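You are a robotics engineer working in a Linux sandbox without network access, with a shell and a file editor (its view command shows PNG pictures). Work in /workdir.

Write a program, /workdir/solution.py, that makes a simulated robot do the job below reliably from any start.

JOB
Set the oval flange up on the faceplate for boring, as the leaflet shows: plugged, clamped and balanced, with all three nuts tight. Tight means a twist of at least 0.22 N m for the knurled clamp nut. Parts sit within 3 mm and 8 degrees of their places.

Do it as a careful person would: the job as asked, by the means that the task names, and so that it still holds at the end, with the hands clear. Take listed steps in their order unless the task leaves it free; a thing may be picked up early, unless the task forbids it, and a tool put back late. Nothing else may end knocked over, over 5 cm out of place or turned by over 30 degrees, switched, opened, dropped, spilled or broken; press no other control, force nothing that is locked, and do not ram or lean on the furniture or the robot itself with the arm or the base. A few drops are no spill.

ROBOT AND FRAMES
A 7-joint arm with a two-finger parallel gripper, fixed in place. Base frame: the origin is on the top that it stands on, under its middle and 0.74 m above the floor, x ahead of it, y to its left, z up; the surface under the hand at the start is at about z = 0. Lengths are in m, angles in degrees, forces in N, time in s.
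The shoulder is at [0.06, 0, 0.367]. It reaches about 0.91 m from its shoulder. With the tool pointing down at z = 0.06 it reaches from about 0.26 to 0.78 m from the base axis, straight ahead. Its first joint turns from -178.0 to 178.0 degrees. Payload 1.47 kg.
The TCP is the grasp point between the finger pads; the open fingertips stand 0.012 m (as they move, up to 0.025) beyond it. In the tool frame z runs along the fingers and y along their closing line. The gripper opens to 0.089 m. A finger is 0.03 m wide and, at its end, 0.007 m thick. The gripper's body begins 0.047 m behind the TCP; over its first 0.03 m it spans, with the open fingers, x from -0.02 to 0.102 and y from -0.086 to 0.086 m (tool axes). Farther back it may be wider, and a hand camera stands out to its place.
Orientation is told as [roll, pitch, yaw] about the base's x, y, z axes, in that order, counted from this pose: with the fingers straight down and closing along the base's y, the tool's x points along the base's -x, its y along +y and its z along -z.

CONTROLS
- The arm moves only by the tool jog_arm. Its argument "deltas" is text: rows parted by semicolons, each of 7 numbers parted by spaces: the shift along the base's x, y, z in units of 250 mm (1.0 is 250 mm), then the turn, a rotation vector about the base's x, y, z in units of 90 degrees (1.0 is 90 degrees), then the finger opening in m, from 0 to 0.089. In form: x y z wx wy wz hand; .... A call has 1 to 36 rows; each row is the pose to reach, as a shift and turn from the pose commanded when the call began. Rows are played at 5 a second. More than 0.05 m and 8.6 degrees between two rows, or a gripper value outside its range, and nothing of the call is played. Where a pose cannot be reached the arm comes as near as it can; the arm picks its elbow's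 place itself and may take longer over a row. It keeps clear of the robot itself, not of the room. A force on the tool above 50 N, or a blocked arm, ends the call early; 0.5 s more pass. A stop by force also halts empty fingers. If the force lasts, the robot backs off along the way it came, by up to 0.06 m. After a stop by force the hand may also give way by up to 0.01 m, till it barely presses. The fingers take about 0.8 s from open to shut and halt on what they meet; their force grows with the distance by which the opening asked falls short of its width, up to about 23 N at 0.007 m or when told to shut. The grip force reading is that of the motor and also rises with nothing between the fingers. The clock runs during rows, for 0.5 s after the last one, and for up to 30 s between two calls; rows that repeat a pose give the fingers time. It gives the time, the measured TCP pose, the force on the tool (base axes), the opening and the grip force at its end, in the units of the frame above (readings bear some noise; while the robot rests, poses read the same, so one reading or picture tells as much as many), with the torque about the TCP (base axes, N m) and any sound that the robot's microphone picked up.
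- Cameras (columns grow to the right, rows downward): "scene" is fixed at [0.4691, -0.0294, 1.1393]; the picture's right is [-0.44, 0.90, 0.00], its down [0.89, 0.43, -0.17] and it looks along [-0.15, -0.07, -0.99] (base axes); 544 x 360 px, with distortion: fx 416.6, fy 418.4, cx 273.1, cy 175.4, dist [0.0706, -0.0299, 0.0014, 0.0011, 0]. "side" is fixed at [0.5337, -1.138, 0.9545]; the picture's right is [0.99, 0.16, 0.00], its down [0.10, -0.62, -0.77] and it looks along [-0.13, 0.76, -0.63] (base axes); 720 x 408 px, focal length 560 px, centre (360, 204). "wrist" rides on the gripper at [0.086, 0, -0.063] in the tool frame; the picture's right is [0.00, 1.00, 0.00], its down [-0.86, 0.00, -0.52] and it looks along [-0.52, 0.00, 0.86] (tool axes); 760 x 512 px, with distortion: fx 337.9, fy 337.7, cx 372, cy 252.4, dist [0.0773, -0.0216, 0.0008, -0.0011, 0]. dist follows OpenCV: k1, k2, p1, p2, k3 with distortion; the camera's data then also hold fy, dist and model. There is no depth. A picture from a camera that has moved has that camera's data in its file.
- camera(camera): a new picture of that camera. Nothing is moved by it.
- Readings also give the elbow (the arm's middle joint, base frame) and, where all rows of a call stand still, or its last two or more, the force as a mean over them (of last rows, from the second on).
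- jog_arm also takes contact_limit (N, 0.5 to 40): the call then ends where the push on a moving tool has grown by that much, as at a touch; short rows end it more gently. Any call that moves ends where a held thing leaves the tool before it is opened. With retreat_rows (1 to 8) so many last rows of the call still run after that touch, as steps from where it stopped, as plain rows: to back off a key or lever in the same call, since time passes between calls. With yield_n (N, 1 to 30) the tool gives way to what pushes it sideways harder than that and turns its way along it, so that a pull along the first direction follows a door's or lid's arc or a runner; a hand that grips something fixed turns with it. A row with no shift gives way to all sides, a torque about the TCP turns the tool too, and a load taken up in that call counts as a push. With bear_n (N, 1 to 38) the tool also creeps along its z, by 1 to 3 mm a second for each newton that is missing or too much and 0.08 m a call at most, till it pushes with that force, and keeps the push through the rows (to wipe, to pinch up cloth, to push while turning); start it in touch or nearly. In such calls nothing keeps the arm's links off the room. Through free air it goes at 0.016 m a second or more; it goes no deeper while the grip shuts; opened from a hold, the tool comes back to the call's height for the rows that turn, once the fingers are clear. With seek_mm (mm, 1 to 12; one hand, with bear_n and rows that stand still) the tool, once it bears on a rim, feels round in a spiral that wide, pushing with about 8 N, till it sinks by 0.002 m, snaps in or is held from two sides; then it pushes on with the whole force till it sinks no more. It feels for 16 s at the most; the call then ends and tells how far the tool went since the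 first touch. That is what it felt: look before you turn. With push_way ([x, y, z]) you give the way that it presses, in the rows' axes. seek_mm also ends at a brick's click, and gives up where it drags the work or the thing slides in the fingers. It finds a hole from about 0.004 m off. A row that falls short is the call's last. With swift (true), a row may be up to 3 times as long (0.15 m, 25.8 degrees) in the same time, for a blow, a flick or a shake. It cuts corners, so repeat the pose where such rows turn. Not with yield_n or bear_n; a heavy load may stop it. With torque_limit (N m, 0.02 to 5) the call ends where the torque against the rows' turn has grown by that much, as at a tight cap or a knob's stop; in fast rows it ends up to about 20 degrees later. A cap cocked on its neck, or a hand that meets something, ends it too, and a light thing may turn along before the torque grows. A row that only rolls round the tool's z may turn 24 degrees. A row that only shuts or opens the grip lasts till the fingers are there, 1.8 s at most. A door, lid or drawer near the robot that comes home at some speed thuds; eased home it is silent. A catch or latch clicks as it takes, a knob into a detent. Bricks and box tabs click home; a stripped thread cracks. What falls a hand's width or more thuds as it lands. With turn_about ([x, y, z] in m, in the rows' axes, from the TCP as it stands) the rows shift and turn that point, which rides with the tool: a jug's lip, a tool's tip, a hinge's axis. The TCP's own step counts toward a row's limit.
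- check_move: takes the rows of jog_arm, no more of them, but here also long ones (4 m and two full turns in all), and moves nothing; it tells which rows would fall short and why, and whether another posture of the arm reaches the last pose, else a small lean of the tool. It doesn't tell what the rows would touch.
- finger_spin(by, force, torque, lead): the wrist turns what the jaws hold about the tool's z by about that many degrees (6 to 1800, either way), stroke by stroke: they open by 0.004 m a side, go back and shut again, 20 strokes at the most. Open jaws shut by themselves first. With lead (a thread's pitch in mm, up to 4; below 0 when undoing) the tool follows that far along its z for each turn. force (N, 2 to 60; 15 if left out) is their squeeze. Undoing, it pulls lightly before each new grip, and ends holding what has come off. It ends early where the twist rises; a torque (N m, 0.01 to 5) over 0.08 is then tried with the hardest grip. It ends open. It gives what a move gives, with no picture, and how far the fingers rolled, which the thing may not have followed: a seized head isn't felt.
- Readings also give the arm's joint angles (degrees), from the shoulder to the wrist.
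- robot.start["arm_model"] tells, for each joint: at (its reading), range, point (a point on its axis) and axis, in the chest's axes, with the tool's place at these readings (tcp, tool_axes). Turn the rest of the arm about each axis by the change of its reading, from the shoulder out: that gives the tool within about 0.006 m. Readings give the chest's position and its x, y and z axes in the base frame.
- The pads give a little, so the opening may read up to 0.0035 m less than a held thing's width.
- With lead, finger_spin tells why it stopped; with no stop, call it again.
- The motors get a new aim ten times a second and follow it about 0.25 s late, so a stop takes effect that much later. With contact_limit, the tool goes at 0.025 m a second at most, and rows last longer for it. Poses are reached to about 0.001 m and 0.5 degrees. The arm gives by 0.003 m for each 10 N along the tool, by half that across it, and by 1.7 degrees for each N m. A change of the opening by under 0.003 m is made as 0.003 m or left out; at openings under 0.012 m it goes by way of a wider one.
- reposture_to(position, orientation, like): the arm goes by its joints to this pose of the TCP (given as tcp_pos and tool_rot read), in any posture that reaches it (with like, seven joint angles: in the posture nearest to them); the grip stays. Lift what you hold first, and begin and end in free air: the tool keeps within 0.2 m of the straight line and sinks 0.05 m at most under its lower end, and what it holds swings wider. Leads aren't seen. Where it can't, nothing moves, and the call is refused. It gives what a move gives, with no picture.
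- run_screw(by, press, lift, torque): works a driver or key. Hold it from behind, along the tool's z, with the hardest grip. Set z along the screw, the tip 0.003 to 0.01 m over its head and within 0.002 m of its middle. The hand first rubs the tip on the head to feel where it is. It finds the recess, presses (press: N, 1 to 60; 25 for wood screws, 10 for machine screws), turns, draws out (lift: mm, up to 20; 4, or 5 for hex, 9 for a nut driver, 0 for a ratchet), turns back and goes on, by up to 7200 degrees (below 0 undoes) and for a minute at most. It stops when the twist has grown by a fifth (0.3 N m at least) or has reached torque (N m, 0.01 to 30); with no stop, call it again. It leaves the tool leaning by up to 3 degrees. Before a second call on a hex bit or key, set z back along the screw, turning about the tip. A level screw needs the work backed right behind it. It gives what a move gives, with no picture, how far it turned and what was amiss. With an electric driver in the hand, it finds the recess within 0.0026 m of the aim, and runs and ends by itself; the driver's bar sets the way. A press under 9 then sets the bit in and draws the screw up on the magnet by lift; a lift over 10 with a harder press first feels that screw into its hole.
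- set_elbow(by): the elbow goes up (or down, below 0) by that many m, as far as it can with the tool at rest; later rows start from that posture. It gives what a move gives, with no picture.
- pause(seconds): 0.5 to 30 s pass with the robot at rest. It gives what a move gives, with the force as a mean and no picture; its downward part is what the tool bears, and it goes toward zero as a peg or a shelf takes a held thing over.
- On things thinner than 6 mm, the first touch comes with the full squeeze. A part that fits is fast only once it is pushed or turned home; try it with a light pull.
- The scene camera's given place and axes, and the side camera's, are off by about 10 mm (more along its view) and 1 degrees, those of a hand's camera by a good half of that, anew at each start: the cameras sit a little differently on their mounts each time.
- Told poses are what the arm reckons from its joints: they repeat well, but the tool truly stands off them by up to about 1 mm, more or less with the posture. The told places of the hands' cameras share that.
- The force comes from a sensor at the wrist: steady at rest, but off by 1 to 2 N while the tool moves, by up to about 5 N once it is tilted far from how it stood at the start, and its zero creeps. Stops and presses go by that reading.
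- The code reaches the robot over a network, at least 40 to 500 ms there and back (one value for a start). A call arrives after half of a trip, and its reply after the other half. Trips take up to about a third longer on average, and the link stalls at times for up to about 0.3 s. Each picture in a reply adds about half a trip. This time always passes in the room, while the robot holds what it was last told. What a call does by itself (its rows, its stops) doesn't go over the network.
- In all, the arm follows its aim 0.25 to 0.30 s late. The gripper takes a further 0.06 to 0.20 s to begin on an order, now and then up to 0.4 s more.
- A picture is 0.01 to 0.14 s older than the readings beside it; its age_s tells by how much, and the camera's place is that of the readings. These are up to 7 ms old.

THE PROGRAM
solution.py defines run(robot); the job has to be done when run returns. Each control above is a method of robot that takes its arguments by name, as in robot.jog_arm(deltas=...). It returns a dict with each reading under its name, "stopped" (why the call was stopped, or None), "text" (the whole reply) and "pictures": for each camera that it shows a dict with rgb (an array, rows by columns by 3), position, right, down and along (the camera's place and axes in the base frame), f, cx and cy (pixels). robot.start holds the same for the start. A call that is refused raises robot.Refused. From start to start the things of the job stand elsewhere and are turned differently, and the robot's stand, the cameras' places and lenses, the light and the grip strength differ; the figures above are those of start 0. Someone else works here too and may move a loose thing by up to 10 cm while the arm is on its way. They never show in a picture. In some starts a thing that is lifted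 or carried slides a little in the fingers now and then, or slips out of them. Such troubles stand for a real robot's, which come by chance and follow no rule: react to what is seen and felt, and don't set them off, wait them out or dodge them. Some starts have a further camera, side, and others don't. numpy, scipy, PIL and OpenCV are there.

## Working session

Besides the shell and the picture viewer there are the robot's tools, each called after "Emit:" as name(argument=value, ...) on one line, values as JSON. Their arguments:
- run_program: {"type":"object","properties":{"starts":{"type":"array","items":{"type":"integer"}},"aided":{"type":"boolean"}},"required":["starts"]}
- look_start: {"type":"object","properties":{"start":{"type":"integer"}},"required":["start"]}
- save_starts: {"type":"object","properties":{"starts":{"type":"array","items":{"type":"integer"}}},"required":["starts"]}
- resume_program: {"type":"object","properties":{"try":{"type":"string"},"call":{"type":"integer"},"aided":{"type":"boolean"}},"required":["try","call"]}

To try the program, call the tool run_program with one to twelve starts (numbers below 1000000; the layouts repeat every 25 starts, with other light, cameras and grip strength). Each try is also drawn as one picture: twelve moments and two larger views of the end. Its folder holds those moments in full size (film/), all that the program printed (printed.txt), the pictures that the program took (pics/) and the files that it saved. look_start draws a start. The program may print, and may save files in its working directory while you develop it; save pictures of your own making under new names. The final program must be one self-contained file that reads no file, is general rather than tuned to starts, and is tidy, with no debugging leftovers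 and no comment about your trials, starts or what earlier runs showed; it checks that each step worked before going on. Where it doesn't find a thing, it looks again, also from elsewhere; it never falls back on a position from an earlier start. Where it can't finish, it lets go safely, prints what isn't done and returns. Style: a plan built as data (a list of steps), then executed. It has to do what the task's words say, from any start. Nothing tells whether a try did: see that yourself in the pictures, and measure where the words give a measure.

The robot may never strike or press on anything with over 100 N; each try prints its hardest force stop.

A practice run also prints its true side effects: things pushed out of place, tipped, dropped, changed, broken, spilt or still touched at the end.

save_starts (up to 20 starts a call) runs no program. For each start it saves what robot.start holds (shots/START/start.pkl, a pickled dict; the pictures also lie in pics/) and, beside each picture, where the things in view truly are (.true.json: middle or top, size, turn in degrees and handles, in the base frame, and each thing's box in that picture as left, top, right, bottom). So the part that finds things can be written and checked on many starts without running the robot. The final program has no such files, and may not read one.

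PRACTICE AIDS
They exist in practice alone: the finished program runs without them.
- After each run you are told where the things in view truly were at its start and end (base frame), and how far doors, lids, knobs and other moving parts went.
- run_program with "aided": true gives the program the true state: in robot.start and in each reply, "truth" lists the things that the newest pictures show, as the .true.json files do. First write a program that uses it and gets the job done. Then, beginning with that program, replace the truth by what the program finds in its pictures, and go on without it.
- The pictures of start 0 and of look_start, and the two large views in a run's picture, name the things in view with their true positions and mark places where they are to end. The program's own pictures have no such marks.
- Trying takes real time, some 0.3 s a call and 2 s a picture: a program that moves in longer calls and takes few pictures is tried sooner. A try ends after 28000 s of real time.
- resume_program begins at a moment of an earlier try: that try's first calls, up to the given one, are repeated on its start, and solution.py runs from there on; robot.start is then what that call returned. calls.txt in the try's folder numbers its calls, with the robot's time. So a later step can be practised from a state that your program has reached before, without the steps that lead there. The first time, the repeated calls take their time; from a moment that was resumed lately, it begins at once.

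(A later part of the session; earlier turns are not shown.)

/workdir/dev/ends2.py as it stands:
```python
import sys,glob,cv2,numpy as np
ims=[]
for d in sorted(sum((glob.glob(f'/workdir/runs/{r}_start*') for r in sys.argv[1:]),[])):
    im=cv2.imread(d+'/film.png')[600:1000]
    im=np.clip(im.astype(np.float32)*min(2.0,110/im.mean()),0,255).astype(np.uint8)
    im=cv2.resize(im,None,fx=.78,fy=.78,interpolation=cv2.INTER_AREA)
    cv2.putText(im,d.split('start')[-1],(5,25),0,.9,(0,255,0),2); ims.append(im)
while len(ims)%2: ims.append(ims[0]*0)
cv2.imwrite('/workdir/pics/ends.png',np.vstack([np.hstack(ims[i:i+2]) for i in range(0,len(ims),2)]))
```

```bash
cd /workdir/dev; python3 ends2.py 039; python3 - <<'E'
import cv2
im=cv2.imread('/workdir/pics/ends.png'); cv2.imwrite('/workdir/pics/ends.png',cv2.resize(im,None,fx=.8,fy=.8,interpolation=cv2.INTER_AREA))
E
cd ../runs; for p in "has left the fingers" "is not where it was" "cannot be gripped" "arm stopped" "does not lie" "does not go in" "does not sit" "missed the"; do echo "$p: $(cat 03[6-9]_*/printed.txt | grep -c "$p") in $(grep -l "$p" 03[6-9]_*/printed.txt | wc -l) tries"; done; grep -l "all three nuts are tight" 03[6-9]_*/printed.txt | wc -l; cmp ../solution.py 039_start541/solution.py && cmp ../solution.py 036_start517/solution.py && echo same
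```

```text
has left the fingers: 15 in 10 tries
is not where it was: 9 in 8 tries
cannot be gripped: 9 in 6 tries
arm stopped: 3 in 3 tries
does not lie: 1 in 1 tries
does not go in: 0 in 0 tries
does not sit: 0 in 0 tries
missed the: 0 in 0 tries
25
same
```

View /workdir/pics/ends.png

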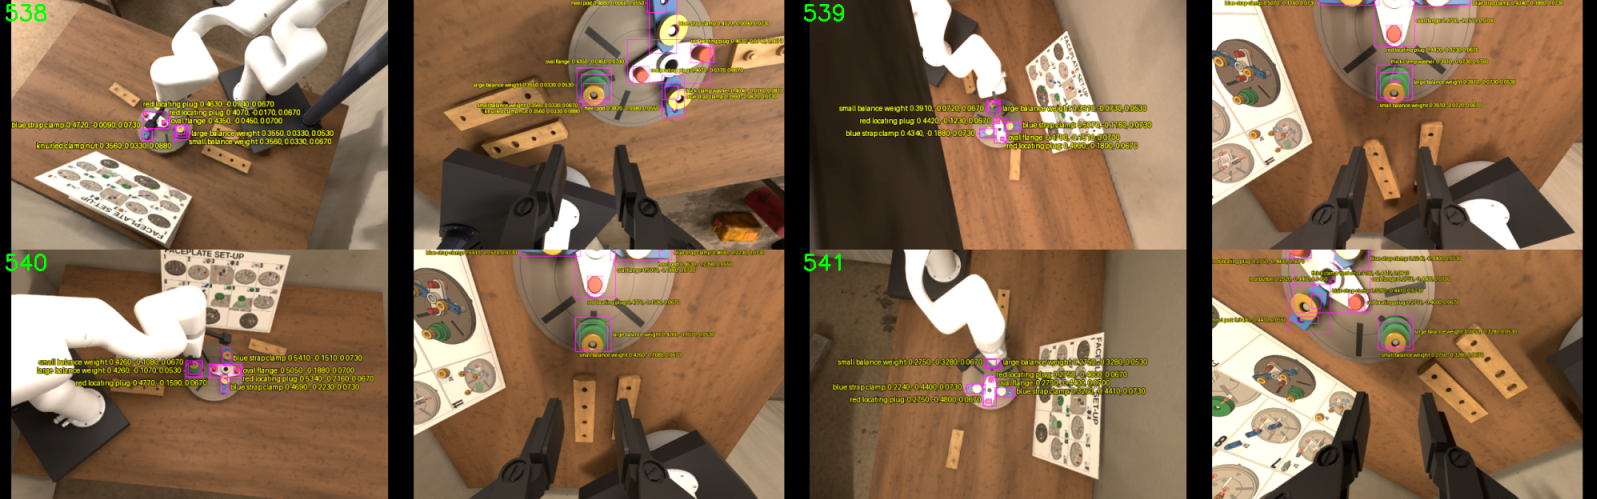

